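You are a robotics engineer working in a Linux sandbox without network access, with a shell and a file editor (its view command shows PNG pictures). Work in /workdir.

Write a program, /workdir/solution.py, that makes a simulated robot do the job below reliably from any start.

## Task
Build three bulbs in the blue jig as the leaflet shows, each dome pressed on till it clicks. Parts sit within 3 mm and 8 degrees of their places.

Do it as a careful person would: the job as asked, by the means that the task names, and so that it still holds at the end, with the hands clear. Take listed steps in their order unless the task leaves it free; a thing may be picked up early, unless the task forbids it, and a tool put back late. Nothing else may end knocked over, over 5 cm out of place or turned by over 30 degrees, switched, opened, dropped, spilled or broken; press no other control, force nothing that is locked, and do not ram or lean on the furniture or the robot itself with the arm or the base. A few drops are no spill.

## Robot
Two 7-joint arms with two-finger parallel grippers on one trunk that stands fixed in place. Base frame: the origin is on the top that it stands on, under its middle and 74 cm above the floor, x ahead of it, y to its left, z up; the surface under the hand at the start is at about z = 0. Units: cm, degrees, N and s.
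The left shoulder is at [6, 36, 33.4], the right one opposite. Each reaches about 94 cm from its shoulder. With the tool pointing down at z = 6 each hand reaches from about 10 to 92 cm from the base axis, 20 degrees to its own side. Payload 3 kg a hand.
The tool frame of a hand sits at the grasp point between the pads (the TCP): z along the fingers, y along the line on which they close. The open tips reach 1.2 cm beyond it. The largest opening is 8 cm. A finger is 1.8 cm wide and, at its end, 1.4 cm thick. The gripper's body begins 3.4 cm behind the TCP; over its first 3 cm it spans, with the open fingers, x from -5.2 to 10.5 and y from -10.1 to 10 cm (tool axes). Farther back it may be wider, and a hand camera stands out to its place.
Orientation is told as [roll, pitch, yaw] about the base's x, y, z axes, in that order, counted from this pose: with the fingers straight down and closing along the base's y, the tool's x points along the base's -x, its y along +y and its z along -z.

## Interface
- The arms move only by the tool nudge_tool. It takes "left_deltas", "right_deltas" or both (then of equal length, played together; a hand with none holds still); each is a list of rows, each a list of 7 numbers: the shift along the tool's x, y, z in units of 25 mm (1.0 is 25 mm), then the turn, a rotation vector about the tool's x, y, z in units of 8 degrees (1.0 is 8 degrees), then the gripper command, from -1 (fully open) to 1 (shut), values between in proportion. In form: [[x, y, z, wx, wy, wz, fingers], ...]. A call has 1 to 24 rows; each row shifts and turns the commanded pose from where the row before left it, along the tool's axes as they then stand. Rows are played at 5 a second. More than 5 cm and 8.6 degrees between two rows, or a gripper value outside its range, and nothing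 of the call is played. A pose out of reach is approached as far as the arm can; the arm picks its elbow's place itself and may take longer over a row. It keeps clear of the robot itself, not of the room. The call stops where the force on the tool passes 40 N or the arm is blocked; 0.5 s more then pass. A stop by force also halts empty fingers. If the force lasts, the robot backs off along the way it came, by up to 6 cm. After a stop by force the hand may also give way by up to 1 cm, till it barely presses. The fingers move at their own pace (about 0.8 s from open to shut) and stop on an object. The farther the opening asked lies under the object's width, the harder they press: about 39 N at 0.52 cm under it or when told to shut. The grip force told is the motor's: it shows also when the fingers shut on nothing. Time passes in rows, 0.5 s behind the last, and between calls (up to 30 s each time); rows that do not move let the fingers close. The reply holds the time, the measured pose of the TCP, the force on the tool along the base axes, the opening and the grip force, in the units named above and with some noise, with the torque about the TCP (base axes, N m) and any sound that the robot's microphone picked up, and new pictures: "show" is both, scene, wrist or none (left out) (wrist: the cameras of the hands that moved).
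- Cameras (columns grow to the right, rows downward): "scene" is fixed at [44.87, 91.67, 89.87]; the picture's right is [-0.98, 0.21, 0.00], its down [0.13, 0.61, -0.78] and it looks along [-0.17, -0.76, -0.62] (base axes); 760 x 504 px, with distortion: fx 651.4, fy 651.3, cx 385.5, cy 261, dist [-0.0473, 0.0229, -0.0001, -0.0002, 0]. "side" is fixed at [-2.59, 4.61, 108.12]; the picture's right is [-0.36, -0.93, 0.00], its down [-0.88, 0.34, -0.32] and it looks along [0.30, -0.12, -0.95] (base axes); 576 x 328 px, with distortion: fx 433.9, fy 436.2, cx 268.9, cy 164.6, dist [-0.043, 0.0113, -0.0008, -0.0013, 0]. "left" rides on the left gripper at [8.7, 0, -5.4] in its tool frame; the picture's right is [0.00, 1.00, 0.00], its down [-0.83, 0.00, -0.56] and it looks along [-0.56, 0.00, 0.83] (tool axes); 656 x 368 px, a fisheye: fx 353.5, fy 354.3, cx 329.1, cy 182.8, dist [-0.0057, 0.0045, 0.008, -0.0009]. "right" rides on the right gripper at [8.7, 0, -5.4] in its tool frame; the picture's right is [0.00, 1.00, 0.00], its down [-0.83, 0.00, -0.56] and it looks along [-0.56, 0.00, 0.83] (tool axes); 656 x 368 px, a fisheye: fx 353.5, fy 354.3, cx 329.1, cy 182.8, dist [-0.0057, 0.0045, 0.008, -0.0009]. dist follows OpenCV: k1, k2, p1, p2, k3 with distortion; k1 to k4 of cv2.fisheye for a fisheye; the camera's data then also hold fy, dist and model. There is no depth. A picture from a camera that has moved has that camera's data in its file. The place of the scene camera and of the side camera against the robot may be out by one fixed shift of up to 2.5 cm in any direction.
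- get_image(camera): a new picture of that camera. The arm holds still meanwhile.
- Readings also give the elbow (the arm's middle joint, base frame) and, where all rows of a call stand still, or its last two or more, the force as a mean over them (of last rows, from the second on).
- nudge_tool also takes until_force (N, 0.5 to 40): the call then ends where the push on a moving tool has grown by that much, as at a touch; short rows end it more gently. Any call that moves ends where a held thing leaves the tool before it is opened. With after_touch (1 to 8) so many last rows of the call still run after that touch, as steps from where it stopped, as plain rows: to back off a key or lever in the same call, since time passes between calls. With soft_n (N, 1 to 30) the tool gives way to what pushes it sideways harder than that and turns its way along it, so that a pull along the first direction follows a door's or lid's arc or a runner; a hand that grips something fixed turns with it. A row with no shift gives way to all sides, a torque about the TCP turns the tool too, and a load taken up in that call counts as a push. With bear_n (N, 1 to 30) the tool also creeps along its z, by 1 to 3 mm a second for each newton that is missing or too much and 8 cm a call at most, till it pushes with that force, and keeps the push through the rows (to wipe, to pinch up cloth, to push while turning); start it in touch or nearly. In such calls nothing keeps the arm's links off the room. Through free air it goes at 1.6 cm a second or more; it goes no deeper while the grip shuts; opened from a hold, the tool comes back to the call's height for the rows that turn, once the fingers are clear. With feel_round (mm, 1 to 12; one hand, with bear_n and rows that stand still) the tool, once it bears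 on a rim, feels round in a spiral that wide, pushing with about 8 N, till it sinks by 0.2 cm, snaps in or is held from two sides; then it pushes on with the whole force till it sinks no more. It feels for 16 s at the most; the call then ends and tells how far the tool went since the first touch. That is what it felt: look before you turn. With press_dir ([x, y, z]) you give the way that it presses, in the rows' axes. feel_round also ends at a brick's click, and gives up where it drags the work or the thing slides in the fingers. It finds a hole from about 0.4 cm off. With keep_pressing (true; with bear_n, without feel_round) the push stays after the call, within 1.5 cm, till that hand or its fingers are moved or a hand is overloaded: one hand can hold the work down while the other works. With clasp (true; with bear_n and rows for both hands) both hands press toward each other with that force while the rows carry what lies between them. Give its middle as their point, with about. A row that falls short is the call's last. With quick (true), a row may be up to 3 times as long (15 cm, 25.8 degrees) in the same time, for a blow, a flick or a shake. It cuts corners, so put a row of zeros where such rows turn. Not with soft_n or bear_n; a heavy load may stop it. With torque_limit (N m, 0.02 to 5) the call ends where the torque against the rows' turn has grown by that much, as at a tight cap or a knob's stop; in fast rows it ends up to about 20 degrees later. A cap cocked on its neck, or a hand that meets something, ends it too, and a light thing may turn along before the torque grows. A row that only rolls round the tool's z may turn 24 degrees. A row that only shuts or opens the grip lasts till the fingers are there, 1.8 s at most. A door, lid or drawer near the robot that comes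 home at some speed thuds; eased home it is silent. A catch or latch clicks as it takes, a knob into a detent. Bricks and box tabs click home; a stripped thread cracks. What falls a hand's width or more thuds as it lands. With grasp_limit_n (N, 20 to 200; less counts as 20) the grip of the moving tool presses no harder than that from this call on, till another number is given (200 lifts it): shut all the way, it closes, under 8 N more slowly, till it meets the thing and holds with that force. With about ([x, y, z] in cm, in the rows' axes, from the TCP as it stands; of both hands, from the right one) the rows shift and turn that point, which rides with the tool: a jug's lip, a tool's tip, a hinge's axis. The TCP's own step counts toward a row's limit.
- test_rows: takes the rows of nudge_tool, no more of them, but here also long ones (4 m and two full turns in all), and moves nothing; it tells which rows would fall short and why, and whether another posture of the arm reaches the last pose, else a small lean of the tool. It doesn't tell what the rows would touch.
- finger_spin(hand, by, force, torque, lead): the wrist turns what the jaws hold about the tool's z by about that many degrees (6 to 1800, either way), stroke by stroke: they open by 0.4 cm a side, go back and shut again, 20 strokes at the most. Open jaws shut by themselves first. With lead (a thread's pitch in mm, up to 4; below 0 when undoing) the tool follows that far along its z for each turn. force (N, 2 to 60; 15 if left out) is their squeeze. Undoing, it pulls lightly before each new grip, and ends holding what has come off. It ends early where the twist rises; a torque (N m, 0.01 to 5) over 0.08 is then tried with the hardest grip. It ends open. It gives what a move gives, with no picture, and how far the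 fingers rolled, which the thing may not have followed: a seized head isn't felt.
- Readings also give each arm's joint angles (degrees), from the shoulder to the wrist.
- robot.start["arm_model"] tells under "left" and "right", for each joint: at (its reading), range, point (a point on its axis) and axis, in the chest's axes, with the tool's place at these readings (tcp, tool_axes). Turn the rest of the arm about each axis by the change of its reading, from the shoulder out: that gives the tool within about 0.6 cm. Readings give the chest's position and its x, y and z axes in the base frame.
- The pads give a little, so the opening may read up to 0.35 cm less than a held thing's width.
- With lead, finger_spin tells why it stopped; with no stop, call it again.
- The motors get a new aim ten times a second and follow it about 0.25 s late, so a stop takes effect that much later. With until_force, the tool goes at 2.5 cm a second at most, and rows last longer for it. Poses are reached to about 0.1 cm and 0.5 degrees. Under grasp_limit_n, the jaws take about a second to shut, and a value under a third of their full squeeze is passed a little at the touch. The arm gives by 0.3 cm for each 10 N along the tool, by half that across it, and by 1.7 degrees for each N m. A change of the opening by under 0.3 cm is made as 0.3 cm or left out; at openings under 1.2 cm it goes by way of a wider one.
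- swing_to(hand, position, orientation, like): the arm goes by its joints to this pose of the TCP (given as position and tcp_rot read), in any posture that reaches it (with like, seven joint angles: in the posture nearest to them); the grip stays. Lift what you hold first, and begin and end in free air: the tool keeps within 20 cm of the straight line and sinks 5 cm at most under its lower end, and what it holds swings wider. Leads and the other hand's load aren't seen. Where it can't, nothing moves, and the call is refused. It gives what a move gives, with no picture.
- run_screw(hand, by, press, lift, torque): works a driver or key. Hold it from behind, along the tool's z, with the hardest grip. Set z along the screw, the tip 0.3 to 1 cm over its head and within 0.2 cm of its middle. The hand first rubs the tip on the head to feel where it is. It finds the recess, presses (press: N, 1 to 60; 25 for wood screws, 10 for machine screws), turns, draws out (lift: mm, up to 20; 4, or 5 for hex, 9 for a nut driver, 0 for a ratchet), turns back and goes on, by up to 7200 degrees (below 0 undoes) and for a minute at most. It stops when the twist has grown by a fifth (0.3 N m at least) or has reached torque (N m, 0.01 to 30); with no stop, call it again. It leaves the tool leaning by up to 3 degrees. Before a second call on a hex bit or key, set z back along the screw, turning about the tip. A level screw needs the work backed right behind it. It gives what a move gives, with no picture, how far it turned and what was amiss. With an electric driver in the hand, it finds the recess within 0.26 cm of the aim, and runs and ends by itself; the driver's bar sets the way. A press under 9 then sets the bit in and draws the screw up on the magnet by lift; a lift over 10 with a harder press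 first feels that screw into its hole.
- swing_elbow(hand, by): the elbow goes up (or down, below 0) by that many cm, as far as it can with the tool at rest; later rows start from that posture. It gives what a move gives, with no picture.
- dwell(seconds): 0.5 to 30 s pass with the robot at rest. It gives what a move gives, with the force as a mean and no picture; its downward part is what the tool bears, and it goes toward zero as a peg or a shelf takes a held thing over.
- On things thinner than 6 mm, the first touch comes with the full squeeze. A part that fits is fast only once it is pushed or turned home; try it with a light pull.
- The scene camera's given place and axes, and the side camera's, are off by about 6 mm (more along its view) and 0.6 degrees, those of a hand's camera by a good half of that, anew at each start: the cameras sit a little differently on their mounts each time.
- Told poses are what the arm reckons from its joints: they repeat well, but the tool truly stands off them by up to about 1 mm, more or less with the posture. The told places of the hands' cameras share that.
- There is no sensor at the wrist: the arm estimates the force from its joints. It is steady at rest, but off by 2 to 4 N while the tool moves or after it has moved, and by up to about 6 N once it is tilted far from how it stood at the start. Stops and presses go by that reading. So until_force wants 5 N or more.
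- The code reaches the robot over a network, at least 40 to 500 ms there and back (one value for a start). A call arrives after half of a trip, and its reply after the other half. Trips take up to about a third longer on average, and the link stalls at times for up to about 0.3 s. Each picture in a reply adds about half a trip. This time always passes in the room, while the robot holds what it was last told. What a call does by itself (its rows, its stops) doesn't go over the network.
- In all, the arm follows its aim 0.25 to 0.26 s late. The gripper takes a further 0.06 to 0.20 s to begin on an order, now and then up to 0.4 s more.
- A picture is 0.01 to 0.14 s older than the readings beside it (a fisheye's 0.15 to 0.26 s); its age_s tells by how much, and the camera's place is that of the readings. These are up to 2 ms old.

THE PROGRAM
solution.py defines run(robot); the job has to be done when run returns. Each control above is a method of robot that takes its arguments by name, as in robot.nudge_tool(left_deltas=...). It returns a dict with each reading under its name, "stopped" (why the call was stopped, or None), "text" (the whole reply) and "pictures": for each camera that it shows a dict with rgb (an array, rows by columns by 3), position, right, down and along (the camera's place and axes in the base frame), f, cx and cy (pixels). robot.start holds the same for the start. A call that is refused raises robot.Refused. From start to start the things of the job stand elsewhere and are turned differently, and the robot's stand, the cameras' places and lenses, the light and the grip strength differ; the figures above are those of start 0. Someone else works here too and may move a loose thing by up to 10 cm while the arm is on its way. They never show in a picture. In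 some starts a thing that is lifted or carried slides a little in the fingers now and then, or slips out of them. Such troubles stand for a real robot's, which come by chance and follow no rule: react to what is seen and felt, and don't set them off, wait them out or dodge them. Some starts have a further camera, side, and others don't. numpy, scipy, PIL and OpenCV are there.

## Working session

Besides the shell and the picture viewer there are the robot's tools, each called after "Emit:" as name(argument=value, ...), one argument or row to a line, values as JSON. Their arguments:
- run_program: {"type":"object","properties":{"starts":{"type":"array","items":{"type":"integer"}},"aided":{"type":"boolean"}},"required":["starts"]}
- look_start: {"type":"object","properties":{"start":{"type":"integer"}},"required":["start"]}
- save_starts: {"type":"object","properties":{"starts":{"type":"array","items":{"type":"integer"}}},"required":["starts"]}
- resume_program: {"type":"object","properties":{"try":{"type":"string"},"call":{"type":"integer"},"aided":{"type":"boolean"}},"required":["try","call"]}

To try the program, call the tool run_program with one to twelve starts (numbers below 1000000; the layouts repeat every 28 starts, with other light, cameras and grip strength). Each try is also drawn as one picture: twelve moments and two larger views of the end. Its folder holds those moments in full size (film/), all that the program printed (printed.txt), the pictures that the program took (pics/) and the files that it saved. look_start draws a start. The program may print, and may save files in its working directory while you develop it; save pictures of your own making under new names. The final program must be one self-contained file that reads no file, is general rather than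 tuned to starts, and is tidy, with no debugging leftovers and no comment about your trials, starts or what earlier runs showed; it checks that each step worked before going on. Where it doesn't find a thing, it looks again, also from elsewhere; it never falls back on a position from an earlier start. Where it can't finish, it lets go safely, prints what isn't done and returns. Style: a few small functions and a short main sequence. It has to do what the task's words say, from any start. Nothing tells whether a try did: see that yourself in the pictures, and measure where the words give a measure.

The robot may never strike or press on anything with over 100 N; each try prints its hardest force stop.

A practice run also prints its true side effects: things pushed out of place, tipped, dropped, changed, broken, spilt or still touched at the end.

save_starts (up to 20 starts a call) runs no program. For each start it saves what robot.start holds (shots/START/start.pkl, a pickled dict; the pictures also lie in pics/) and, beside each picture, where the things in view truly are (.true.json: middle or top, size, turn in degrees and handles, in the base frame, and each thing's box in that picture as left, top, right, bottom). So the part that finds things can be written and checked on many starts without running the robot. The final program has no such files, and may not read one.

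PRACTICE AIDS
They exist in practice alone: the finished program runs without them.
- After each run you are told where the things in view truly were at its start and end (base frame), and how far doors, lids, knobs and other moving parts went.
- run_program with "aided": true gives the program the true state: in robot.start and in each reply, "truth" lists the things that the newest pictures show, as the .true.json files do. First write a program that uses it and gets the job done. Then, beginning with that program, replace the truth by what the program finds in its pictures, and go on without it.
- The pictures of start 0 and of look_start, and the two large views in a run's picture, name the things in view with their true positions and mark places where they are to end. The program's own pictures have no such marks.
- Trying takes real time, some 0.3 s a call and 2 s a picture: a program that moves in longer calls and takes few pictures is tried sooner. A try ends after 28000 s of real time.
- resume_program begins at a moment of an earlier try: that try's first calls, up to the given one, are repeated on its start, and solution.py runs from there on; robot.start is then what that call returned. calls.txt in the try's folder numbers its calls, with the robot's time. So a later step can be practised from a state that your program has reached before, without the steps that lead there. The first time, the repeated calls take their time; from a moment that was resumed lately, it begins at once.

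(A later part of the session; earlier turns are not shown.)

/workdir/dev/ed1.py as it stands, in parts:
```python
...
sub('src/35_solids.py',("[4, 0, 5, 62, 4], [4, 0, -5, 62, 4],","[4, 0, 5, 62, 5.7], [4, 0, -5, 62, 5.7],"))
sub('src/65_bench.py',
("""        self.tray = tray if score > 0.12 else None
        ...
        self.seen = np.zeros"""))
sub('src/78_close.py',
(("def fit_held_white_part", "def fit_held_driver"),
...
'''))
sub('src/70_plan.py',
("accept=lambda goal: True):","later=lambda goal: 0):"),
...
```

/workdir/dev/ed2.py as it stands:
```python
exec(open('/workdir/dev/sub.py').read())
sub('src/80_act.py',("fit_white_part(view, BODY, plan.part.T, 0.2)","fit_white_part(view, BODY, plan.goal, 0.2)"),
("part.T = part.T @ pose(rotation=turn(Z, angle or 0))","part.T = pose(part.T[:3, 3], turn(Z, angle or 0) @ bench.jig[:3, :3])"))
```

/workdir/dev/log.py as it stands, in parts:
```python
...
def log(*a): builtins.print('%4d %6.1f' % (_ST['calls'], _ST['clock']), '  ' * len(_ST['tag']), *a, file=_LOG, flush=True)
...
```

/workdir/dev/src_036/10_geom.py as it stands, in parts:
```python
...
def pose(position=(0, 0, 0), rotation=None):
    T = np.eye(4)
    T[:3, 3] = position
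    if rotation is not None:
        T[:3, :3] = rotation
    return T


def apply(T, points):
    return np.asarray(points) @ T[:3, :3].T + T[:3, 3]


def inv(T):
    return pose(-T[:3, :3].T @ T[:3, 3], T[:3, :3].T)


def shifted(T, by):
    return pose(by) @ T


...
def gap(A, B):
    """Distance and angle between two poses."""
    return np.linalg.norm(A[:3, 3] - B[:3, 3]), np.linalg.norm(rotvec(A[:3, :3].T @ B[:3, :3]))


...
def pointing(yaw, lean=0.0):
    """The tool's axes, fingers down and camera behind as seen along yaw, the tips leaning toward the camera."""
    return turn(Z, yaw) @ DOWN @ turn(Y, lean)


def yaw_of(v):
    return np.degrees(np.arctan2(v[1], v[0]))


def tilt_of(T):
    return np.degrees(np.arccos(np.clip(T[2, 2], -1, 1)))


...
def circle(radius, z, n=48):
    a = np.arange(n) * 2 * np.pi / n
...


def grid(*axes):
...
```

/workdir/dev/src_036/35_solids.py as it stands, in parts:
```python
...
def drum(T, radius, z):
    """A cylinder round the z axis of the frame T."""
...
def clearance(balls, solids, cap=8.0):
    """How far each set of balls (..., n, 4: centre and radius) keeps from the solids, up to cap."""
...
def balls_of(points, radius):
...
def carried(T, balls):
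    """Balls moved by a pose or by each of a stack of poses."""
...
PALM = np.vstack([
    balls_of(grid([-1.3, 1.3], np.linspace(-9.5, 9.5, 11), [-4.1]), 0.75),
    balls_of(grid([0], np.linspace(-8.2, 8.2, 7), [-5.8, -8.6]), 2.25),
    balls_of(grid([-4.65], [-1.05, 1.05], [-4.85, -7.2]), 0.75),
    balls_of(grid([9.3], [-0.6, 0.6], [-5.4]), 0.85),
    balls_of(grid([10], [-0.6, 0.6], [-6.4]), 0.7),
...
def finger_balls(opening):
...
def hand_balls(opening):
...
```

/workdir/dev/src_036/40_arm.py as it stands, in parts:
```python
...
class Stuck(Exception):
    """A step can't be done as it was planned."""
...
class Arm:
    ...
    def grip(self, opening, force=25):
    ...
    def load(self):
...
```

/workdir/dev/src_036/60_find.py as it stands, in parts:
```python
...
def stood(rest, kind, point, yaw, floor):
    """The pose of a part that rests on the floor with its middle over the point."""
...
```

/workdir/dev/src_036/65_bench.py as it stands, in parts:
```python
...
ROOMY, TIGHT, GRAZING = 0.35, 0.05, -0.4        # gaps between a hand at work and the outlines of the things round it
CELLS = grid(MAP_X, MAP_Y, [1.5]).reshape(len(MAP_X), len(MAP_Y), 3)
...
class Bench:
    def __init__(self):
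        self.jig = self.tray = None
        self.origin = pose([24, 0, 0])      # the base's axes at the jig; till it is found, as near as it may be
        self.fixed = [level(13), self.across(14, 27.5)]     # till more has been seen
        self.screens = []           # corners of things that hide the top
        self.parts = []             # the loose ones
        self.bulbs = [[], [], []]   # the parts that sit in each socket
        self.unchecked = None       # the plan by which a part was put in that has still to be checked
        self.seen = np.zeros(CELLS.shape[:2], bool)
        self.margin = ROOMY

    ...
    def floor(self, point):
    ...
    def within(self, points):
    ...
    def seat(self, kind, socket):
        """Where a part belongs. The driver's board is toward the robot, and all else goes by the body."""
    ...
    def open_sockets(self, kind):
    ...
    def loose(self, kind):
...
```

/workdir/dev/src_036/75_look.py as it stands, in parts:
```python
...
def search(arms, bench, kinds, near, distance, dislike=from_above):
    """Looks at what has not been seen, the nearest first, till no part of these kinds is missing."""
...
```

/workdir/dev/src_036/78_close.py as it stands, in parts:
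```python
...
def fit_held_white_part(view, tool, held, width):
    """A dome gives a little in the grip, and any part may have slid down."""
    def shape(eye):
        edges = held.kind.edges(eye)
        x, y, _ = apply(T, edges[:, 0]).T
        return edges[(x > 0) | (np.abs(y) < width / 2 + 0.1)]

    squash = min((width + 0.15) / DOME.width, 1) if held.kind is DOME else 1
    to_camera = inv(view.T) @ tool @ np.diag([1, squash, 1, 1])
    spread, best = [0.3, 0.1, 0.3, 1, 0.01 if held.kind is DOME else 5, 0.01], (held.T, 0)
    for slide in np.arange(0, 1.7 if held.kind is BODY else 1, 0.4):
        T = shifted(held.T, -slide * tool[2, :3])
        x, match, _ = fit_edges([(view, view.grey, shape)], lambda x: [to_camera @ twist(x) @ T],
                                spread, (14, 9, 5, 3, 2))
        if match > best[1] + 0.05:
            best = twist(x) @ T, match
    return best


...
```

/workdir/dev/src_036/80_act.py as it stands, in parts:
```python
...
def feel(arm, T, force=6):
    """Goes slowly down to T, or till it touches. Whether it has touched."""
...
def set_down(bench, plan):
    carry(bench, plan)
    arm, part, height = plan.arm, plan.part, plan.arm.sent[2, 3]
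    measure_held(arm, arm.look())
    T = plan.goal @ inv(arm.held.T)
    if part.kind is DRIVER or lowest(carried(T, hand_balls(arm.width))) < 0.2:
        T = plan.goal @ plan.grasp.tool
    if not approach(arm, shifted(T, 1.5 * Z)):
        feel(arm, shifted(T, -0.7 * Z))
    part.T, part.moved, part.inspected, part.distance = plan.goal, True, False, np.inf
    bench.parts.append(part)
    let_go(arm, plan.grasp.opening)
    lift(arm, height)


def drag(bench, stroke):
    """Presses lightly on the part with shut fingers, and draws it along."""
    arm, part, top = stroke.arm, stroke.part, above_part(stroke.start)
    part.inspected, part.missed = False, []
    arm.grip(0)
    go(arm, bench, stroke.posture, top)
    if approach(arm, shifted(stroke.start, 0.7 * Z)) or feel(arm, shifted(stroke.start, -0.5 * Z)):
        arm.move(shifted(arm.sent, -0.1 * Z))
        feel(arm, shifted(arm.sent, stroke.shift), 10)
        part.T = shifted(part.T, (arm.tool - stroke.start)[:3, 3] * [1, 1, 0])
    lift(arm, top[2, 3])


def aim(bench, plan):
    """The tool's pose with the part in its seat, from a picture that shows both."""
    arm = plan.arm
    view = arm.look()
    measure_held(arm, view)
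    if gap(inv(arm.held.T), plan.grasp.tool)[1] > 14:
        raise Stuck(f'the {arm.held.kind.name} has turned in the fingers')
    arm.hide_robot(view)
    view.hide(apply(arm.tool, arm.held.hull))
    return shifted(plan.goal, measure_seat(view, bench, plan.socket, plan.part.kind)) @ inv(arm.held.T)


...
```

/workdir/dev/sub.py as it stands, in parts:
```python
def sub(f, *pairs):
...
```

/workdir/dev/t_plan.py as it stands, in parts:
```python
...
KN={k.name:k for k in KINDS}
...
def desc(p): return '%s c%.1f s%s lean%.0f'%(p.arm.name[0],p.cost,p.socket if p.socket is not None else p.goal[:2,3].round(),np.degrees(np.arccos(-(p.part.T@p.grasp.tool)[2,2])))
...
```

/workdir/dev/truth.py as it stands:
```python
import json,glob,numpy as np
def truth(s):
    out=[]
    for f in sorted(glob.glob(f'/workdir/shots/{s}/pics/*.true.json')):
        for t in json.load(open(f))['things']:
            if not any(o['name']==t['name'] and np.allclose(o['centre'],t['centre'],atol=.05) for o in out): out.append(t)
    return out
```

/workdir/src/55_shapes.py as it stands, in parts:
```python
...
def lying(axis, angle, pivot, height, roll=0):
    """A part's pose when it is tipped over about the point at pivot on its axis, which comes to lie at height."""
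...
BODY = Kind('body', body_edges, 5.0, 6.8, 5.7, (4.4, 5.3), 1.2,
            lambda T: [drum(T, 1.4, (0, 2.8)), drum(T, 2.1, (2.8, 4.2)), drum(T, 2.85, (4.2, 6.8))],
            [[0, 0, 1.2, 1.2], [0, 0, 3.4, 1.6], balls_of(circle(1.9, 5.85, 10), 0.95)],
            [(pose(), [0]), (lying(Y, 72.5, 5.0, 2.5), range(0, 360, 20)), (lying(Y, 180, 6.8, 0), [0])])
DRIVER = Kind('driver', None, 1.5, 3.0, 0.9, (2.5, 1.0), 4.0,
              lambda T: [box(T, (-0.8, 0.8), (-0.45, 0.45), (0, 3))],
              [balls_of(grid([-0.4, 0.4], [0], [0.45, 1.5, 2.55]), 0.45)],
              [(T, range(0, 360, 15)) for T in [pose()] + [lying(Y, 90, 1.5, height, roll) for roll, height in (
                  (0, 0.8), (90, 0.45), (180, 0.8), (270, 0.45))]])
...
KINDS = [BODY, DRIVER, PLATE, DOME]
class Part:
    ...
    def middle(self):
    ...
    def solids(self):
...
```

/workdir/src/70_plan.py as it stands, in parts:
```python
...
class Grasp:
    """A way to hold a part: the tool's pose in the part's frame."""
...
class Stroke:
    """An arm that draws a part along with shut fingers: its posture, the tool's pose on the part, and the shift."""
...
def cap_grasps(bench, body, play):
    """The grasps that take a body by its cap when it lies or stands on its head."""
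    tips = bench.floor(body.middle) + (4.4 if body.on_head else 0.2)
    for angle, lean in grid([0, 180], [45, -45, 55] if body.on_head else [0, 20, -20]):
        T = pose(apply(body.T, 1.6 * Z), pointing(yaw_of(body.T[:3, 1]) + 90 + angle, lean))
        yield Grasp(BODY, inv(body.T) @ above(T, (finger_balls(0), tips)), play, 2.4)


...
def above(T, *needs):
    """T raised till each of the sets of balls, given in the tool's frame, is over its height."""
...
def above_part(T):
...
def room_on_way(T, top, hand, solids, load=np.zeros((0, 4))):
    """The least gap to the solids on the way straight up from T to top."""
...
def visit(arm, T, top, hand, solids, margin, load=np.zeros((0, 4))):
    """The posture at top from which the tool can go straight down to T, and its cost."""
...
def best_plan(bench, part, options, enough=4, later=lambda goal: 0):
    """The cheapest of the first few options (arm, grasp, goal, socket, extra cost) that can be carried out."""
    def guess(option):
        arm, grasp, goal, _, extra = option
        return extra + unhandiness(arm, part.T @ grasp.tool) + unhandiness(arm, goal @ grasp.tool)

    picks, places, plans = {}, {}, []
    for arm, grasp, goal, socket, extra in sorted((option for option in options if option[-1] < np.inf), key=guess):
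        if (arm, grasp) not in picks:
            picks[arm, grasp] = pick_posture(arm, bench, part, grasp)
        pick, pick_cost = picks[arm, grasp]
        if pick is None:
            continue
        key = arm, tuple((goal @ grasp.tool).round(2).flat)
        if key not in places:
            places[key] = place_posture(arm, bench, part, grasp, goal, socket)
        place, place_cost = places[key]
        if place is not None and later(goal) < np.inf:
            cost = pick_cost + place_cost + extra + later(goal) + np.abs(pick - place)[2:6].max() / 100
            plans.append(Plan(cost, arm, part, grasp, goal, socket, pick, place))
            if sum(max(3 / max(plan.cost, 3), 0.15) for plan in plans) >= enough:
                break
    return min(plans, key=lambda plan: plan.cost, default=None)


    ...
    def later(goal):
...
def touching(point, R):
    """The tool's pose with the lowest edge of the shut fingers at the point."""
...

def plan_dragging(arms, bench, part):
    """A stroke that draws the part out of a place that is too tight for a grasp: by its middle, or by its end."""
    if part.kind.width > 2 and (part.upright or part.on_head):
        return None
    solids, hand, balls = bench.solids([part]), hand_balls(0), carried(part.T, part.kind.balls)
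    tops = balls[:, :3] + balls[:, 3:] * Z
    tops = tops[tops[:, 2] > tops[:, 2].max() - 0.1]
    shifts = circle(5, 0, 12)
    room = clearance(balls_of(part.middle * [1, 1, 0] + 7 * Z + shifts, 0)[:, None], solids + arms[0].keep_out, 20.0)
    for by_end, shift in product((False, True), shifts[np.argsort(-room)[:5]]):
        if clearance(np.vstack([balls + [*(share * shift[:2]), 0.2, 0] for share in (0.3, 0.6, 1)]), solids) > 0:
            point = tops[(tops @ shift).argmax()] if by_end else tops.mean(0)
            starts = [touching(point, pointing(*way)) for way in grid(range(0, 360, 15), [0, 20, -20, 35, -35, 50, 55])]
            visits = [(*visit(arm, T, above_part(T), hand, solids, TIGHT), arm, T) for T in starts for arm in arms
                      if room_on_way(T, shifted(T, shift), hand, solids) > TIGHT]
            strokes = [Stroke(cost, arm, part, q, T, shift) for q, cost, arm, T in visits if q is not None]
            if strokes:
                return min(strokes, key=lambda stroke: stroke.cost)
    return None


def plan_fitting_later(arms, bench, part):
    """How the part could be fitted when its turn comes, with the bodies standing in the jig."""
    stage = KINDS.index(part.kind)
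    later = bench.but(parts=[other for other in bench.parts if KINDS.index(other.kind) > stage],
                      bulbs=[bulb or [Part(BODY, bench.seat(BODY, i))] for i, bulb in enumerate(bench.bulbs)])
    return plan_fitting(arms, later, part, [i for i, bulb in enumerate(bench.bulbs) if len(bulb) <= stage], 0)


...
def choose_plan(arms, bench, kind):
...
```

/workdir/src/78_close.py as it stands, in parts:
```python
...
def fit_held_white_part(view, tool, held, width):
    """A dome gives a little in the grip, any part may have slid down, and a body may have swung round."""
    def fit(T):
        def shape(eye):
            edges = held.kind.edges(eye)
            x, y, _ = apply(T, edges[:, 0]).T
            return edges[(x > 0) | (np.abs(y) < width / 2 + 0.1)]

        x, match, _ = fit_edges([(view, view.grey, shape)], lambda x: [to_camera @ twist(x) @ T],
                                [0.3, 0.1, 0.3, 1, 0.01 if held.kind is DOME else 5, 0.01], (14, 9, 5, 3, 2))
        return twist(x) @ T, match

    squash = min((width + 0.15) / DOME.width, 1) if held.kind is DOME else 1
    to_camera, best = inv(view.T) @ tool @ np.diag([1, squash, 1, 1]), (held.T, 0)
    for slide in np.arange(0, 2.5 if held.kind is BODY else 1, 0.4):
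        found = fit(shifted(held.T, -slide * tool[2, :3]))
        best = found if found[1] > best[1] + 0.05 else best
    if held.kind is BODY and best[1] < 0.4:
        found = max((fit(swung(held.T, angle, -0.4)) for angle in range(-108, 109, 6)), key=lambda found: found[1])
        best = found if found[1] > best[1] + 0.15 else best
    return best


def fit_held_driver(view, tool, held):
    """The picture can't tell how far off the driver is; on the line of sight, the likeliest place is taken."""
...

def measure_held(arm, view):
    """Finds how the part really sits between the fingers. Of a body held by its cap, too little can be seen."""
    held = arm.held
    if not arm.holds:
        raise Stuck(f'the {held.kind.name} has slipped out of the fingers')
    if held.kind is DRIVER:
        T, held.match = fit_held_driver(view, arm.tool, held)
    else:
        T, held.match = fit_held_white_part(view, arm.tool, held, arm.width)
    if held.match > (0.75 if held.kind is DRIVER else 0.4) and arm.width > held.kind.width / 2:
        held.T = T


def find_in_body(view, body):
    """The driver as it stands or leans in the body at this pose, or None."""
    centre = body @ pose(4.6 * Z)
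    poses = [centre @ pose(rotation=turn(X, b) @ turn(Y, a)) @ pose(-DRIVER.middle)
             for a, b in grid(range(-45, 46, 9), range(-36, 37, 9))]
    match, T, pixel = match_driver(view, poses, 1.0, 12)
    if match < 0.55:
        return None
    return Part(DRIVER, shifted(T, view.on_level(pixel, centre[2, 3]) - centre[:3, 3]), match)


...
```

```bash
cd /workdir && python3 - <<'EOF'
import glob,re,pickle,os
for d in sorted(glob.glob('/workdir/runs/02[2-9]_start*')+glob.glob('/workdir/runs/03*_start*')):
    if not os.path.exists(d+'/log.txt'): continue
    L=open(d+'/log.txt').read().split('\n')
    for i,(a,b) in enumerate(zip(L,L[1:])):
        m=re.search(r'HELD (\w+) m(\S+)',b); p=re.search(r'pic (\d+)',a)
        if m and p and m.group(1)!='body' and float(m.group(2))<{'driver':.76,'plate':.55,'dome':.5}[m.group(1)]:
            dd=pickle.load(open(d+'/v%03d.pkl'%int(p.group(1)),'rb'))
            print(d[-12:],p.group(1),dd['tag'][-8:],re.sub(r'\s+',' ',b)[10:130])
EOF
```

```text
022_start128 52 insert  HELD driver m0.48 w0.78 prior err [ 0.43 -0.2 0.15] err [ 0.43 -0.2 0.15] tilt 0.1/0 yaw -90/-90.0
022_start128 53 set_down  HELD driver m0.52 w0.78 prior err [ 0.43 -0.22 0.12] err [ 0.43 -0.22 0.12] tilt 0.1/0 yaw -60/-60.0
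023_start133 33 set_down  HELD driver m0.49 w0.84 prior err [0.04 0. 0.1 ] err [0.04 0. 0.1 ] tilt 0.4/0 yaw 150/-180.0
024_start138 40 set_down  HELD driver m0.47 w0.81 prior err [-0.27 -0.06 -0.05] err [-0.27 -0.06 -0.05] tilt 0.2/0 yaw -30/15.0
024_start142 53 set_down  HELD plate m0.45 w1.08 prior err [-0.24 -0.07 0.14] err [-0.24 -0.07 0.14] tilt 0.1/12 yaw -30/106.0
024_start148 20 set_down  HELD driver m0.75 w0.80 prior err [-0.09 -0.04 0.04] err [-0.01 -0.23 0.07] tilt 0.2/0 yaw -60/-44.0
024_start160 17 set_down HELD plate m0.40 w1.08 prior err [-0.04 -0.05 -0. ] err [-0.04 -0.05 -0. ] tilt 0.2/0 yaw 60/-46.0
026_start168 41 set_down  HELD driver m0.61 w0.79 prior err [-0.54 -0.06 -0.18] err [-0.54 -0.06 -0.18] tilt 0.1/0 yaw -0/29.0
026_start170 57 set_down  HELD plate m0.53 w1.04 prior err [ 0. 0.03 -0.08] err [-0.03 0.1 0.26] tilt 3.9/1 yaw 30/167.0
028_start180 56 set_down  HELD driver m0.74 w0.85 prior err [ 0.06 -0. 0.01] err [ 0.06 -0. 0.01] tilt 0.3/0 yaw -150/-150.0
028_start186 21 set_down  HELD driver m0.53 w0.80 prior err [ 1. -0.07 -0.42] err [ 1. -0.07 -0.42] tilt 0.2/3 yaw 30/2.0
029_start189 33 set_down  HELD driver m0.47 w0.84 prior err [-0.08 -0.02 0.01] err [-0.08 -0.02 0.01] tilt 0.0/1 yaw 150/-179.0
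029_start214 21 set_down  HELD driver m0.60 w0.83 prior err [ 0.22 -0.01 -0.05] err [ 0.22 -0.01 -0.05] tilt 0.2/0 yaw 30/0.0
033_start216 17 set_down HELD plate m0.49 w1.08 prior err [ 0.02 -0.08 0.13] err [-0.01 -0.1 0.25] tilt 5.9/0 yaw 30/-76.0
035_start288 21 set_down  HELD driver m0.73 w0.81 prior err [-0.19 -0.08 -0.1 ] err [-0.19 -0.08 -0.1 ] tilt 0.2/1 yaw -60/-45.0
035_start301 35 set_down  HELD driver m0.45 w0.84 prior err [-0.14 -0.03 -0.29] err [-0.14 -0.03 -0.29] tilt 0.1/0 yaw 150/-180.0
036_start310 58 set_down  HELD plate m0.11 w1.08 prior err [-0.14 -0.02 0.12] err [-0.14 -0.02 0.12] tilt 0.2/50 yaw 0/153.0
036_start315 69 set_down  HELD dome m0.44 w5.54 prior err [ 0.13 -0.07 -0.11] err [ 0.13 -0.07 -0.11] tilt 0.4/0 yaw 30/-54.0
```

```bash
cd /workdir && cp dev/src_036/78_close.py src/78_close.py && python3 - <<'EOF'
exec(open('/workdir/dev/sub.py').read())
sub('src/78_close.py',
('np.arange(0, 1.7 if held.kind is BODY else 1, 0.4)','np.arange(0, 2.5 if held.kind is BODY else 1, 0.4)'),
(('def measure_held', 'def find_in_body'), '''def measure_held(arm, view):
    """Finds how the part really sits between the fingers. Of a body held by its cap, too little can be seen."""
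    held = arm.held
    if not arm.holds:
        raise Stuck(f'the {held.kind.name} has slipped out of the fingers')
    if held.kind is DRIVER:
        T, held.match = fit_held_driver(view, arm.tool, held)
    else:
        T, held.match = fit_held_white_part(view, arm.tool, held, arm.width)
    if held.match > (0.75 if held.kind is DRIVER else 0.45) and arm.width > held.kind.width / 2:
        held.T = T


'''))
sub('src/80_act.py',
("    if gap(inv(arm.held.T), plan.grasp.tool)[1] > 14:", "    if arm.held.match < 0.35 or gap(inv(arm.held.T), plan.grasp.tool)[1] > 14:"),
("        feel(arm, shifted(T, -0.7 * Z))\n    part.T, part.moved", "        feel(arm, shifted(T, -(3 if part.kind is BODY else 0.7) * Z))\n    part.T, part.moved"))
sub('src/70_plan.py',
("""        yield Grasp(BODY, inv(body.T) @ above(T, (finger_balls(0), tips)), play, 2.4)
""","""        T = above(T, (finger_balls(0), tips))
        if clearance(carried(T, PALM), body.solids) > 0:
            yield Grasp(BODY, inv(body.T) @ T, play, 2.4)
"""),
("""            cost = pick_cost + place_cost + extra + later(goal) + np.abs(pick - place)[2:6].max() / 100
""","""            change = np.abs(pick - place)
            cost = pick_cost + place_cost + extra + later(goal) + change[2:6].max() / 100 + 5 * (change[0] > 150)
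"""))
EOF
python3 - <<'EOF'
exec(open('/workdir/dev/lib.py').read())
b=Bench(); b.jig=pose([29,0,0])
for rest in BODY.rests[1:]+[(lying(Y,90,5.0,2.85),0)]:
    p=Part(BODY,pose([40,30,0])@rest[0])
    tips = 4.4 if p.on_head else 0.2
    for angle, lean in grid([0, 180], [45, -45, 55] if p.on_head else [0, 20, -20]):
        T = above(pose(apply(p.T, 1.6 * Z), pointing(yaw_of(p.T[:3, 1]) + 90 + angle, lean)), (finger_balls(0), tips))
        print(tilt_of(p.T).round(),angle,lean,T[:3,3],clearance(carried(T,PALM),p.solids))
EOF
grep -h "w2\.[0-9]" runs/0[23]*/log.txt | grep -c "HELD body"
```

```text
72.0 0.0 0.0 [36.76 30.    1.45] -0.09286372237240303
72.0 0.0 20.0 [36.76 30.    1.59] 1.2684393887322005
72.0 0.0 -20.0 [36.76 30.    1.59] -1.0344480388431978
72.0 180.0 0.0 [36.76 30.    1.45] -0.09286372237240303
72.0 180.0 20.0 [36.76 30.    1.59] -1.0344480388431978
72.0 180.0 -20.0 [36.76 30.    1.59] 1.2684393887322005
180.0 0.0 45.0 [40.   30.    5.79] 1.855107864034502
180.0 0.0 -45.0 [40.   30.    5.79] 1.8551078640345011
180.0 0.0 55.0 [40.   30.    5.74] 1.7946440288613417
180.0 180.0 45.0 [40.   30.    5.79] 1.8551078640345011
180.0 180.0 -45.0 [40.   30.    5.79] 1.855107864034502
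180.0 180.0 55.0 [40.   30.    5.74] 1.7946440288613408
90.0 0.0 0.0 [36.6  30.    1.45] -0.14999999999999947
90.0 0.0 20.0 [36.6  30.    1.59] 0.5162175178577153
90.0 0.0 -20.0 [36.6  30.    1.59] -0.7777387713477197
90.0 180.0 0.0 [36.6  30.    1.45] -0.14999999999999947
90.0 180.0 20.0 [36.6  30.    1.59] -1.070769116979485
90.0 180.0 -20.0 [36.6  30.    1.59] 0.5162175178577153
21
```

```bash
cd /workdir && sed -i 's/if clearance(carried(T, PALM), body.solids) > 0:/if clearance(carried(T, PALM), body.solids) > GRAZING:/' src/70_plan.py && cat dev/t_plan.py && cat dev/latest_benches.txt
```

```text
exec(open('/workdir/dev/lib.py').read()); exec(open('/workdir/dev/mock.py').read()); exec(open('/workdir/dev/truth.py').read())
KN={k.name:k for k in KINDS}
def load(s,name='bench'):
    f=sorted(glob.glob(f'/workdir/runs/*_start{s}/{name}.pkl'))[-1]
    d=pickle.load(open(f,'rb')); b=Bench()
    for k in 'jig tray fixed screens seen'.split(): setattr(b,k,d[k])
    b.origin=pose(b.jig[:3,3])
    b.parts=[Part(KN[n],T,m,dd) for n,T,m,dd in d['parts']]
    b.bulbs=[[Part(KN[n],T,m,dd) for n,T,m,dd in bu] for bu in d.get('bulbs',[[],[],[]])]
    if abs(b.fixed[4][1][0]-14.6)<.01: b.fixed[4:5]=[box(b.jig, (-12.5, 12.5), (-3, 3), (0, JIG_TOP)),*[drum(b.jig @ pose(x * X), 0.5, (0, 0.55)) for x in (-13.55, 13.55)]]
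    b.fixed.append(box(b.jig, (-14.7, 14.7), (-1.15, 1.15), (0, 0.32)))
    m=Mock(s); reading=dict(m.start)
    arms=L,R=Arm(m,reading,'left'),Arm(m,reading,'right'); L.other,R.other=R,L
    for a in arms: a.park(Bench().solids()); a.calibrated=True
    return arms,b,d
def desc(p): return '%s c%.1f s%s lean%.0f'%(p.arm.name[0],p.cost,p.socket if p.socket is not None else p.goal[:2,3].round(),np.degrees(np.arccos(-(p.part.T@p.grasp.tool)[2,2])))
if __name__=='__main__':
  for s in map(int,sys.argv[1:]):
    arms,b,d=load(s); out=[]; t0=time.process_time()
    for kind in KINDS:
      for _ in range(12):
        if not b.open_sockets(kind): break
        t=time.process_time()
        p=choose_plan(arms,b,kind); dt=time.process_time()-t; dt=' %.0fs'%dt if dt>8 else ''
        if p is None:
            part=b.loose(kind)[0]; out.append('FAIL %s%s%s socks%s'%(kind.name,part.middle[:2].round(),dt,b.open_sockets(kind))); b.parts.remove(part); k=b.open_sockets(kind)[0]; part.T=b.seat(kind,k); b.bulbs[k].append(part); continue
        lean=round(180-tilt_of(p.grasp.tool))
        out.append(p.part.kind.name[:2]+('' if p.socket is not None else '%s>%s'%(p.part.middle[:2].round(),p.goal[:2,3].round())).replace('.','').replace('  ',' ').replace('[ ','[')+p.arm.name[0].upper()+'%.0f'%p.cost+('/%d'%lean if lean else '')+dt)
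        p.part.T=p.goal; p.part.moved=True
        if p.socket is not None: b.parts.remove(p.part); p.part.T=b.seat(kind,p.socket); b.bulbs[p.socket].append(p.part)
    print(s%28,b.jig[1,3].round(),' '.join(out),'%.0fs'%(time.process_time()-t0),flush=True)
224 225 198 227 228 229 202 203 204 233 206 207 208 209 210 183 184 213 214 215 216 189 218 219 192 221 222 195
```

```bash
cd /workdir && cat > /tmp/t1.py <<'EOF'
__name__='x'
exec(open('/workdir/dev/t_plan.py').read())
arms,b,d=load(184,'last')
print([(p.kind.name,p.middle.round(1),round(tilt_of(p.T))) for p in b.parts])
t=time.time(); p=choose_plan(arms,b,BODY); print(time.time()-t, type(p))
if isinstance(p,Plan): print(desc(p), p.grasp.width, p.part.kind.name)
elif p: print(p.shift,p.start[:3,3])
EOF
python3 /tmp/t1.py; (python3 dev/t_plan.py 224 225 198 227 228 229 202 203 204 233 206 207 208 209 > /tmp/p1.txt & python3 dev/t_plan.py 210 183 184 213 214 215 216 189 218 219 192 221 222 195 > /tmp/p2.txt; wait); cat /tmp/p1.txt /tmp/p2.txt | cut -c1-260
```

```text
[('dome', array([ 42.8, -67.7,   1.2]), 0), ('plate', array([ 23.2, -78.2,   0.1]), 0), ('dome', array([ 20.8, -88.9,   1.2]), 0), ('plate', array([ 41.9, -44.7,   0.1]), 0), ('driver', array([ 53.1, -10.6,   1.5]), 0), ('dome', array([  9.9, -54.1,   1.1]), 0), ('driver', array([46.2, -1. ,  1.5]), 0), ('plate', array([ 36.1, -79.3,   0.1]), 0), ('driver', array([ 44.3, -13.1,   1.5]), 0), ('body', array([ 22.4, -27.3,   2.5]), 73)]
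1.3561694622039795 <class 'NoneType'>
0 -13.0 boL2 boL1 boR6/18 drR3 drR5 dr[7 8]>[14 -13]L12/18 drL2 plL5/18 plR9/18 plR8 doL2 doL2 doR3 9s
1 -23.0 pl[19 -32]>[14 -11]L12/25 boL4 boL2 boR5 drL2 drL4 drR9 plL2 plL2 plR6 doL4/18 doR8 doR7 13s
2 7.0 boL1 boL2 bo[13 25]>[14 13]R10/32 boR2 drR3 drL2 dr[42 54]>[42 19]L5 drR2 plR2 plR5/18 do[39 -4]>[38 -17]L4 do[21 -9]>[18 -15]L4 pl[2 -24]>[46 -37]L14/32 plR1 doL2 doR2 doR5 27s
3 -3.0 dr[41 7]>[44 1]R4 boL4/18 boR2 boL1 drL1 drR2 drL6 plR5/18 plL2 plR1 doL2 doL3/18 doR5 9s
4 -13.0 dr[33 -5]>[46 -49]R6 dr[16 4]>[12 13]R7 boL1 boL2 boL5 drR2 drR6 drR7 plR9/18 plR8 plR6 doL3 doL3 doR9 11s
5 -18.0 dr[31 -4]>[41 14]L4 boL3 boR7 boL6/18 drL2 drL2 dr[19 22]>[41 14]R15/18 drR8 plR6 plR6 pl[5 -23]>[41 14]L18/32 plL4/18 doL2 doL3 doR9 20s
6 -43.0 dr[35 -35]>[46 1]L11 dr[35 -47]>[46 -69]R13 boR5 boR7 boR14/18 drR9 drR6 drR8 plR5 plR5 plR6 doR9 doR7 doR6 10s
7 7.0 dr[37 10]>[16 -13]L5 boR2 boR2 bo[14 25]>[14 13]R9/25 boR2 drL2 drL2 dr[43 48]>[46 27]L4 drR2 plR5/18 plL2 plR6 doR2 doR2 doR10/18 16s
8 -43.0 pl[21 -44]>[32 -81]R16/18 dr[16 -51]>[16 -87]R18/18 dr[13 -27]>[46 -11]L21/40 boR5 boR5 boR6/18 drR7 drR7 drR7 plR9/18 plR7 plR5 doR9 doR7 doR6 19s
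9 -13.0 boL1 boR2 boL2 drR2 drR5 dr[26 35]>[46 23]R9/18 drL2 plL2 plL5/18 plR6 doL2 doL4/18 doR5 8s
10 -13.0 boL2 boR2 boL2 drL3 drL2 drL6 plL5/18 plL3 pl[16 -44]>[46 -63]R19/50 plR6 doL2 doL6/18 doR7 7s
11 -53.0 dr[16 -44]>[24 -77]R15/55 boR3 boR5 boR7 drR2 drR16 dr[38 -11]>[46 -9]R17/60 drR7 plR9/18 plR10/18 plR5 doR7 doR7 doR7 13s
12 -13.0 bo[19 -11]>[12 -13]L5 dr[23 -16]>[46 28]L16/90 9s boL2 boL2 boL2 drR4 dr[8 8]>[14 -13]L9/18 drL2 dr[46 29]>[46 21]L11/60 drL2 plL4/18 plR5 pl[11 -48]>[46 -63]R20/50 plR6 doL4/18 doR5 doR8 21s
13 -38.0 do[20 -43]>[46 2]R15/18 dr[45 -12]>[12 -12]L9 boL5/18 boR6 bo[42 -17]>[44 -64]R16/72 bo[46 -68]>[46 -68]R9/40 boR4 drL4 drR7 drR9 plR6 plR5 plR5 doL3 doR7 doR7 18s
14 2.0 pl[12 2]>[37 6]R10/18 10s boR2 boL2 boL7 drR1 drR2 drL6 plR1 plL4 plL2 doR2 doL4 doL6/18 17s
15 -38.0 dr[21 -31]>[46 8]L11/18 boL2 boR5 bo[5 -22]>[12 -12]L16/25 boR6 drL5 drR7 drR8 plR8 plR5 plR5 doR6 doR7 doR10 10s
16 -43.0 dr[17 -31]>[46 -1]L15/32 boL7 boR5 boR14/18 drR9 drR7 dr[53 -11]>[46 -3]R10 drR8 plR6 plR8 plR6 doR11/18 doR6 doR6 13s
17 -13.0 boL1 boL4/18 bo[34 33]>[46 31]L11/72 boL2 drR2 drL6 drL5 plL3 plL2 plR9/18 doL2 doR4 doR7 7s
18 -58.0 dr[29 -48]>[35 -80]R10 dr[30 -53]>[41 -14]R11 dr[22 -32]>[41 -26]L14/25 boR5 boR6 boR9/18 drR2 drR7 drR7 plR4 plR6 plR5 doR2 doR7 doR7 17s
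19 -43.0 dr[43 -37]>[12 -89]R10 boR7 boL6 boR9/18 drR7 drR7 dr[33 2]>[46 3]L11 drR8 plR8 plR5 plR6 doR8 doR6 doR6 12s
20 -23.0 pl[18 -29]>[46 21]L10/25 boL2 boL5 boR5 drL2 drL3 drR8 plR7 plL2 plR5 doL2 doR6 doR8 8s
21 17.0 boR2 boR4/18 boR2 drL6 dr[10 47]>[20 -13]L21/55 drR5 dr[9 56]>[46 63]L13/45 drL6 plR1 plR5/18 plR2 doR2 doR2 doR2 14s
22 -13.0 dr[23 1]>[42 -1]R6 boL2 boR2 boL2 drR2 drL4 drL6 plL2 plL4 plR6 doR1 doR6 doR13/18 7s
23 -3.0 dr[23 3]>[42 1]R6 dr[33 12]>[46 22]R20/90 11s dr[46 21]>[44 11]R13/60 boR4 boL2 do[44 -11]>[46 -39]R4 bo[37 -9]>[42 -9]R8/25 boR1 drR1 drL1 drL5 plL3 plL3 pl[19 -38]>[14 -13]L13/45 plL2 doL2 doR5 doR1 25s
24 -3.0 dr[12 -8]>[46 35]L8 boL2 boL1 bo[23 10]>[50 -49]R16/72 12s bo[46 -47]>[46 -49]R7/72 boR1 drL1 dr[11 20]>[12 13]R7 drR2 dr[18 25]>[12 13]R11/18 drR6 plR1 plL2 plL5/18 doL1 doL3 doR3 25s
25 -13.0 dr[14 -8]>[12 -11]L6 boR2 boL1 boL5 drL3 drL2 drL2 plR6 plR4 plR6 doL3 doL4/18 doR9 7s
26 -3.0 boR2 boR2 boL1 drR2 dr[18 29]>[12 13]R9/25 drR2 dr[26 36]>[46 41]L14/18 drL1 plL5/18 plL4/18 plR1 doL4/18 doL2 doR2 11s
27 -23.0 dr[38 3]>[48 -70]R25/90 10s boL2 boL2 boR5 drL2 drL6 dr[46 -69]>[40 -73]R18/60 drR7 plR7 plR9/18 plR7 doL2 doL5/18 doR7 20s
```

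```bash
cd /workdir
python3 - <<'EOF'
import glob,re,os
import collections
C=collections.Counter();N=0
for d in sorted(glob.glob('/workdir/runs/02[1-9]_start*')+glob.glob('/workdir/runs/03[2-6]_start*')):
    if not os.path.exists(d+'/log.txt'): continue
    N+=1
    kind=None;ev=[]
    L=open(d+'/log.txt').read().split('\n')
    for i,l in enumerate(L):
        m=re.search(r'(pick|insert|set_down) +<plan \w+ <(\w+)',l)
        if m: kind=m.group(2); ph=m.group(1)
        if ('thing left the tool' in l and 'w 0.0 ' not in l[-8:]) or 'has slipped' in l and 'left the tool' not in L[i-1]:
            nxt=next((re.sub(r'\s+',' ',x)[-60:] for x in L[i:i+40] if 'inspect' in x and kind in x),'')
            ev.append((kind,ph,re.search(r'\[[^\]]*\]',l).group(0) if '[' in l else '',nxt))
    for e in ev:
        C[e[0]]+=1
        if e[0]!='body': print(d[-12:],*e)
print(N,C)
EOF
```

```text
021_start109 plate pick [29.22 13.86 20.4 ] 4 inspect <plate [28.19 12.08 0.61] yaw-0 tilt0.0 m1.00 d36>
024_start138 plate pick [ 24.82 -34.98  10.34] .6 inspect <plate [ 24.7 -35.45 0. ] yaw0 tilt0.0 m1.00 d38>
026_start170 driver pick [38.83 19.06 15.88]  inspect <driver [38.69 18.65 0. ] yaw-41 tilt0.0 m0.94 d39>
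032_start195 plate pick [ 36.19 -52.01  20.27]  inspect <plate [ 40.98 -42.15 -0. ] yaw0 tilt0.0 m0.99 d21>
032_start197 driver insert [ 29.22 -32.01  13.29] 
035_start288 driver pick [ 13.76 -26.58   7.39] 
035_start292 plate set_down [ 46.65 -62.74   5.89]  inspect <plate [ 46.14 -63.01 0. ] yaw-0 tilt0.0 m1.00 d37>
136 Counter({'body': 15, 'plate': 4, 'driver': 3})
```

```bash
cd /workdir && cat > dev/t_mc.py <<'EOF'
# random toppled part: can the planner get it in?
import sys
_args=sys.argv[1:]
__name__='x'
exec(open('/workdir/dev/t_plan.py').read())
STARTS=[int(s) for s in open('/workdir/dev/latest_benches.txt').read().split()]
def step(arms,b,kind,out):
    p=choose_plan(arms,b,kind)
    if p is None: return None
    if isinstance(p,Stroke):
        p.part.T=shifted(p.part.T,p.shift); p.part.missed=[]; out.append('drag%s'%p.shift[:2].round()); return p
    out.append(p.part.kind.name[:2]+('' if p.socket is not None else '>')+p.arm.name[0].upper()+'%.0f'%p.cost+('c' if p.grasp.width<p.part.kind.width/2 else '')+{ROOMY:'',TIGHT:'t',GRAZING:'g'}.get(getattr(p,'margin',ROOMY)))
    p.part.T=p.goal; p.part.moved=True
    if p.socket is not None: b.parts.remove(p.part); p.part.T=b.seat(p.part.kind,p.socket); b.bulbs[p.socket].append(p.part)
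    return p
def case(seed,kind):
    rng=np.random.default_rng(seed); s=STARTS[seed%28]
    arms,b,d=load(s); done=rng.integers(3)
    for k in KINDS[:KINDS.index(kind)+1]:
        for _ in range(14):
            if len(b.open_sockets(k))<=(3-done if k is kind else 0): break
            if step(arms,b,k,[]) is None: return None
    part=b.loose(kind)[rng.integers(len(b.loose(kind)))]
    for _ in range(200):
        a=rng.uniform(0,2*np.pi); home=part.middle*[1,1,0]
        if rng.random()<0.25: home=home+rng.uniform(0,1)*(b.jig[:3,3]-home)
        spot=home+rng.uniform(0,10)*np.array([np.cos(a),np.sin(a),0])
        rest=kind.rests[1][0] if kind is BODY else kind.rests[rng.integers(len(kind.rests))][0]
        T=stood(rest,kind,spot,rng.uniform(0,360),b.floor(spot))
        sol=b.solids([part])+[drum(pose(a.base),7,(0,14)) for a in arms]
        if clearance(carried(T,kind.balls)+[0,0,0.15,0],sol)>-0.1 and b.within(spot) and spot[0]>-4: break
    part.T=T; part.moved=False
    return arms,b,part
if _args and _args[0] in KN:
  kind=KN[_args[0]]
  for seed in (range(int(_args[1]),int(_args[2])) if len(_args)==3 and _args[1].isdigit() and int(_args[2])-int(_args[1])>0 and not os.environ.get('LIST') else map(int,_args[1:])):
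    f=f'/workdir/dev/mc/{kind.name}{seed}.pkl'
    if os.path.exists(f):
        arms,b,d=load(STARTS[seed%28]); P,B,i=pickle.load(open(f,'rb'))
        b.parts=[Part(KN[n],T) for n,T,_ in P]; b.bulbs=[[Part(KN[n],T) for n,T in bu] for bu in B]; part=b.parts[i]
        for p,(_,_,mv) in zip(b.parts,P): p.moved=mv
    else:
        c=case(seed,kind)
        if c is None: print(seed,'setup failed'); continue
        arms,b,part=c
        pickle.dump(([(p.kind.name,p.T,p.moved) for p in b.parts],[[(p.kind.name,p.T) for p in bu] for bu in b.bulbs],b.parts.index(part)),open(f,'wb'))
    where='%s ax%.0f tilt%.0f jig%.0f in%d'%(part.middle[:2].round(),yaw_of(part.T[:3,2]),tilt_of(part.T),b.jig[1,3],3-len(b.open_sockets(kind)))
    out=[]; t=time.process_time(); ok='LOOP'
    for _ in range(16):
        if not b.open_sockets(kind): ok='ok'; break
        if step(arms,b,kind,out) is None: ok='FAIL'; break
    print(seed,ok,where,' '.join(out),'%.0fs'%(time.process_time()-t),flush=True)
EOF
mkdir -p dev/mc; export OMP_NUM_THREADS=1 OPENBLAS_NUM_THREADS=1; (timeout 560 python3 dev/t_mc.py body 0 56 > /tmp/m1.txt 2>&1 & timeout 560 python3 dev/t_mc.py body 56 112 > /tmp/m2.txt 2>&1; wait); cat /tmp/m1.txt /tmp/m2.txt | wc -l;  cat /tmp/m1.txt /tmp/m2.txt | grep -v " ok \|xxx" | cut -c1-200; cat /tmp/m1.txt /tmp/m2.txt | grep " ok " | grep "drag\|c " | cut -c1-200
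```

```text
86
18 FAIL [ 13. -28.] ax143 tilt72 jig-58 in2 pl>R4 6s
2 ok [13. 26.] ax-144 tilt72 jig7 in2 drag[ 3. -4.] drag[-0. -5.] bo>R8 boR2 9s
4 ok [19.  5.] ax96 tilt72 jig-13 in2 bo>L17c bo>L9 boL2 9s
6 ok [ 11. -19.] ax-5 tilt72 jig-43 in1 boR7 pl>R7 dr>L12 drag[0. 5.] bo>L13 boR7 10s
7 ok [16. 24.] ax108 tilt72 jig7 in2 bo>R19c bo>L8 boL1 12s
8 ok [19. -7.] ax-47 tilt72 jig-43 in2 bo>L23c bo>R13 boR6 12s
13 ok [ 43. -19.] ax28 tilt72 jig-38 in2 bo>R17c bo>R9 boR4 6s
14 ok [31. 15.] ax168 tilt72 jig2 in0 pl>R11 boR2 boL7 bo>R19c bo>R11 boR1 24s
15 ok [  5. -23.] ax-154 tilt72 jig-38 in2 drag[0. 5.] bo>L23c bo>L12 boR5 10s
16 ok [  7. -24.] ax8 tilt72 jig-43 in1 boR5 pl>R10 drag[0. 5.] drag[3. 4.] bo>L13 boR7 9s
17 ok [36. 36.] ax77 tilt72 jig-13 in2 bo>R14c bo>L7 boL2 6s
20 ok [28. 23.] ax162 tilt72 jig-23 in2 bo>R19c bo>R12 boR5 8s
21 ok [23. 12.] ax75 tilt72 jig17 in0 boR2 boR2 do>L8 drag[-5.  0.] pl>L10 bo>R24c bo>R10 boR2 16s
24 ok [23.  9.] ax-93 tilt72 jig-3 in1 boL1 bo>R16c bo>R7 boR1 13s
26 ok [35. 13.] ax-178 tilt72 jig-3 in2 bo>L17c bo>L8 boL1 9s
28 ok [49.  9.] ax18 tilt72 jig-13 in1 boR4 bo>R13c bo>L7 boL2 8s
41 ok [18.  2.] ax116 tilt72 jig-38 in1 bo>R17c bo>R10 boR4 bo>R26c bo>R16 boR5 17s
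56 ok [56. 10.] ax-164 tilt72 jig-13 in1 boR4 pl>L6 do>R7 drag[0. 5.] bo>L14c bo>L7 boL2 13s
60 ok [ 38. -11.] ax-162 tilt72 jig-13 in0 dr>R6 dr>R7 boL2 boR2 bo>L19c bo>R10 boL2 14s
62 ok [ 13. -25.] ax-110 tilt72 jig-43 in1 boR7 bo>L23c bo>R13 boR6 8s
63 ok [13. 25.] ax135 tilt72 jig7 in1 boR2 bo>R18c bo>L8 boL1 9s
69 ok [16. -6.] ax172 tilt72 jig-38 in0 do>R15 dr>R10 boL5 bo>R19c bo>L18 bo>L15 boR6 bo>R10 boR5 26s
76 ok [19. 28.] ax80 tilt72 jig-23 in1 boL5 drag[ 3. -4.] bo>R19c bo>R12 boR5 14s
77 ok [24. 30.] ax67 tilt72 jig17 in0 boR2 boR2 drag[-3. -4.] drag[-3. -4.] bo>R26c bo>R11 boR2 15s
81 ok [30. 24.] ax99 tilt72 jig-13 in0 dr>L6 boR2 boL1 do>L7 do>R5 bo>R15c bo>L7 boL2 14s
83 ok [35. 24.] ax123 tilt72 jig-23 in2 bo>R17c bo>L9 boL3 9s
86 ok [15. 28.] ax133 tilt72 jig7 in2 bo>R18c bo>R9 boR2 9s
88 ok [18. 14.] ax76 tilt72 jig-13 in1 boL2 do>L7 dr>R8 bo>R25c bo>L10 boL2 24s
95 ok [ 32. -34.] ax172 tilt72 jig-53 in1 boR5 pl>R13 do>R6 bo>R23c bo>R10 boR5 16s
97 ok [  8. -22.] ax65 tilt72 jig-38 in0 do>R15 dr>R10 boL3 bo>R19c bo>L12 boR5 bo>R10 boR5 20s
98 ok [34. 12.] ax126 tilt72 jig2 in1 boL7 bo>R19c bo>L11 boR2 21s
```

```bash
cd /workdir && python3 - <<'EOF'
exec(open('/workdir/dev/sub.py').read())
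sub('src/70_plan.py',
(('def plan_dragging','def plan_fitting_later'), '''def drag_shifts(arms, bench, part):
    """The ways in which the part is free to slide, the most promising first. Down a body's slope, fingers slip."""
    solids, balls, shifts = bench.solids([part]), carried(part.T, part.kind.balls), circle(5, 0, 12)
    room = clearance(balls_of(part.middle * [1, 1, 0] + 7 * Z + shifts, 0)[:, None], solids + arms[0].keep_out, 20.0)
    downhill = (part.kind is BODY) * (shifts @ part.T[:3, 2] < -3)
    tried = [shift for middle, shift in bench.strokes if np.linalg.norm(middle - part.middle) < 1]
    return [shift for shift in shifts[np.argsort(4 * downhill - room)[:5 + len(tried)]]
            if sum((shift == other).all() for other in tried) < 2
            and clearance(np.vstack([balls + [*(share * shift[:2]), 0.2, 0] for share in (0.3, 0.6, 1)]), solids) > 0]


def plan_dragging(arms, bench, part):
    """A stroke that draws the part out of a place that is too tight for a grasp: by its middle, or by its end."""
    if part.kind.width > 2 and (part.upright or part.on_head):
        return None
    solids, hand, balls = bench.solids([part]), hand_balls(0), carried(part.T, part.kind.balls)
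    tops = balls[:, :3] + balls[:, 3:] * Z
    tops = tops[tops[:, 2] > tops[:, 2].max() - 0.1]
    for by_end, shift in product((False, True), drag_shifts(arms, bench, part)):
        point = tops[(tops @ shift).argmax()] if by_end else tops.mean(0)
        starts = [touching(point, pointing(*way)) for way in grid(range(0, 360, 15), [0, 20, -20, 35, -35, 50, 55])]
        visits = [(*visit(arm, T, above_part(T), hand, solids, TIGHT), arm, T) for T in starts for arm in arms
                  if room_on_way(T, shifted(T, shift), hand, solids) > TIGHT]
        strokes = [Stroke(cost, arm, part, q, T, shift) for q, cost, arm, T in visits if q is not None]
        if strokes:
            return min(strokes, key=lambda stroke: stroke.cost)
    return None


'''))
sub('src/65_bench.py',
("        self.seen = np.zeros(CELLS.shape[:2], bool)\n        self.margin", "        self.strokes = []           # from where and by how much the robot has tried to drag parts\n        self.seen = np.zeros(CELLS.shape[:2], bool)\n        self.margin"))
sub('src/80_act.py',
("    part.inspected, part.missed = False, []\n    arm.grip(0)\n", "    part.inspected, part.missed = False, []\n    bench.strokes.append((part.middle, stroke.shift))\n    arm.grip(0)\n"))
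EOF
sed -i 's/p.part.T=shifted(p.part.T,p.shift); p.part.missed/b.strokes.append((p.part.middle,p.shift)); p.part.T=shifted(p.part.T,p.shift); p.part.missed/' dev/t_mc.py
export OMP_NUM_THREADS=1 OPENBLAS_NUM_THREADS=1; (timeout 560 python3 dev/t_mc.py driver 0 56 > /tmp/m1.txt 2>&1 & (LIST=1 python3 dev/t_mc.py body 18 2 6 15 16 21 56 76 77 > /tmp/m3.txt 2>&1; timeout 420 python3 dev/t_mc.py driver 56 112 > /tmp/m2.txt 2>&1); wait); cat /tmp/m3.txt; cat /tmp/m1.txt /tmp/m2.txt | wc -l;  cat /tmp/m1.txt /tmp/m2.txt | grep -v " ok \|xxx" | cut -c1-200; cat /tmp/m1.txt /tmp/m2.txt | grep " ok " | grep "drag" | cut -c1-200
```

```text
18 FAIL [ 13. -28.] ax143 tilt72 jig-58 in2 pl>R4 10s
2 ok [13. 26.] ax-144 tilt72 jig7 in2 drag[ 3. -4.] drag[-0. -5.] bo>R8 boR2 12s
6 ok [ 11. -19.] ax-5 tilt72 jig-43 in1 boR7 pl>R7 dr>L12 drag[0. 5.] bo>L13 boR7 12s
15 ok [  5. -23.] ax-154 tilt72 jig-38 in2 drag[0. 5.] bo>L23c bo>L12 boR5 13s
16 ok [  7. -24.] ax8 tilt72 jig-43 in1 boR5 pl>R10 drag[0. 5.] drag[3. 4.] bo>L13 boR7 11s
21 ok [23. 12.] ax75 tilt72 jig17 in0 boR2 boR2 do>L8 drag[-5.  0.] pl>L10 bo>R24c bo>R10 boR2 21s
56 ok [56. 10.] ax-164 tilt72 jig-13 in1 boR4 pl>L6 do>R7 drag[0. 5.] bo>L14c bo>L7 boL2 16s
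76 ok [19. 28.] ax80 tilt72 jig-23 in1 boL5 drag[ 4. -3.] bo>R20c bo>R12 boR5 18s
77 FAIL [24. 30.] ax67 tilt72 jig17 in0 boR2 boR2 4s
44
9 ok [24. 42.] ax-30 tilt90 jig-13 in1 drR5 pl>R3 drag[-3. -4.] dr>R14 drL2 5s
14 ok [30. 50.] ax-163 tilt90 jig2 in0 drR1 drR2 do>L7 drag[ 3. -4.] dr>L22 dr>L12 drL2 11s
21 ok [ 8. 55.] ax-7 tilt90 jig17 in0 drL6 dr>L21 drR5 drag[0. 5.] dr>L21 drL6 10s
24 ok [13. 27.] ax-155 tilt90 jig-3 in1 dr>R7 drR2 pl>R5 do>L7 drag[ 3. -4.] drag[-0. -5.] drag[-5.  0.] drag[5. 0.] drag[-5.  0.] drag[5. 0.] drag[ 3. -4.] dr>R22 dr>R16 drR5 56s
63 ok [39. 21.] ax132 tilt90 jig7 in1 drL2 drag[ 4. -3.] dr>L15 dr>L12 drR2 25s
73 ok [ 8. 23.] ax79 tilt90 jig-13 in2 do>R4 drag[-0. -5.] dr>R17 dr>L12 drL2 31s
```

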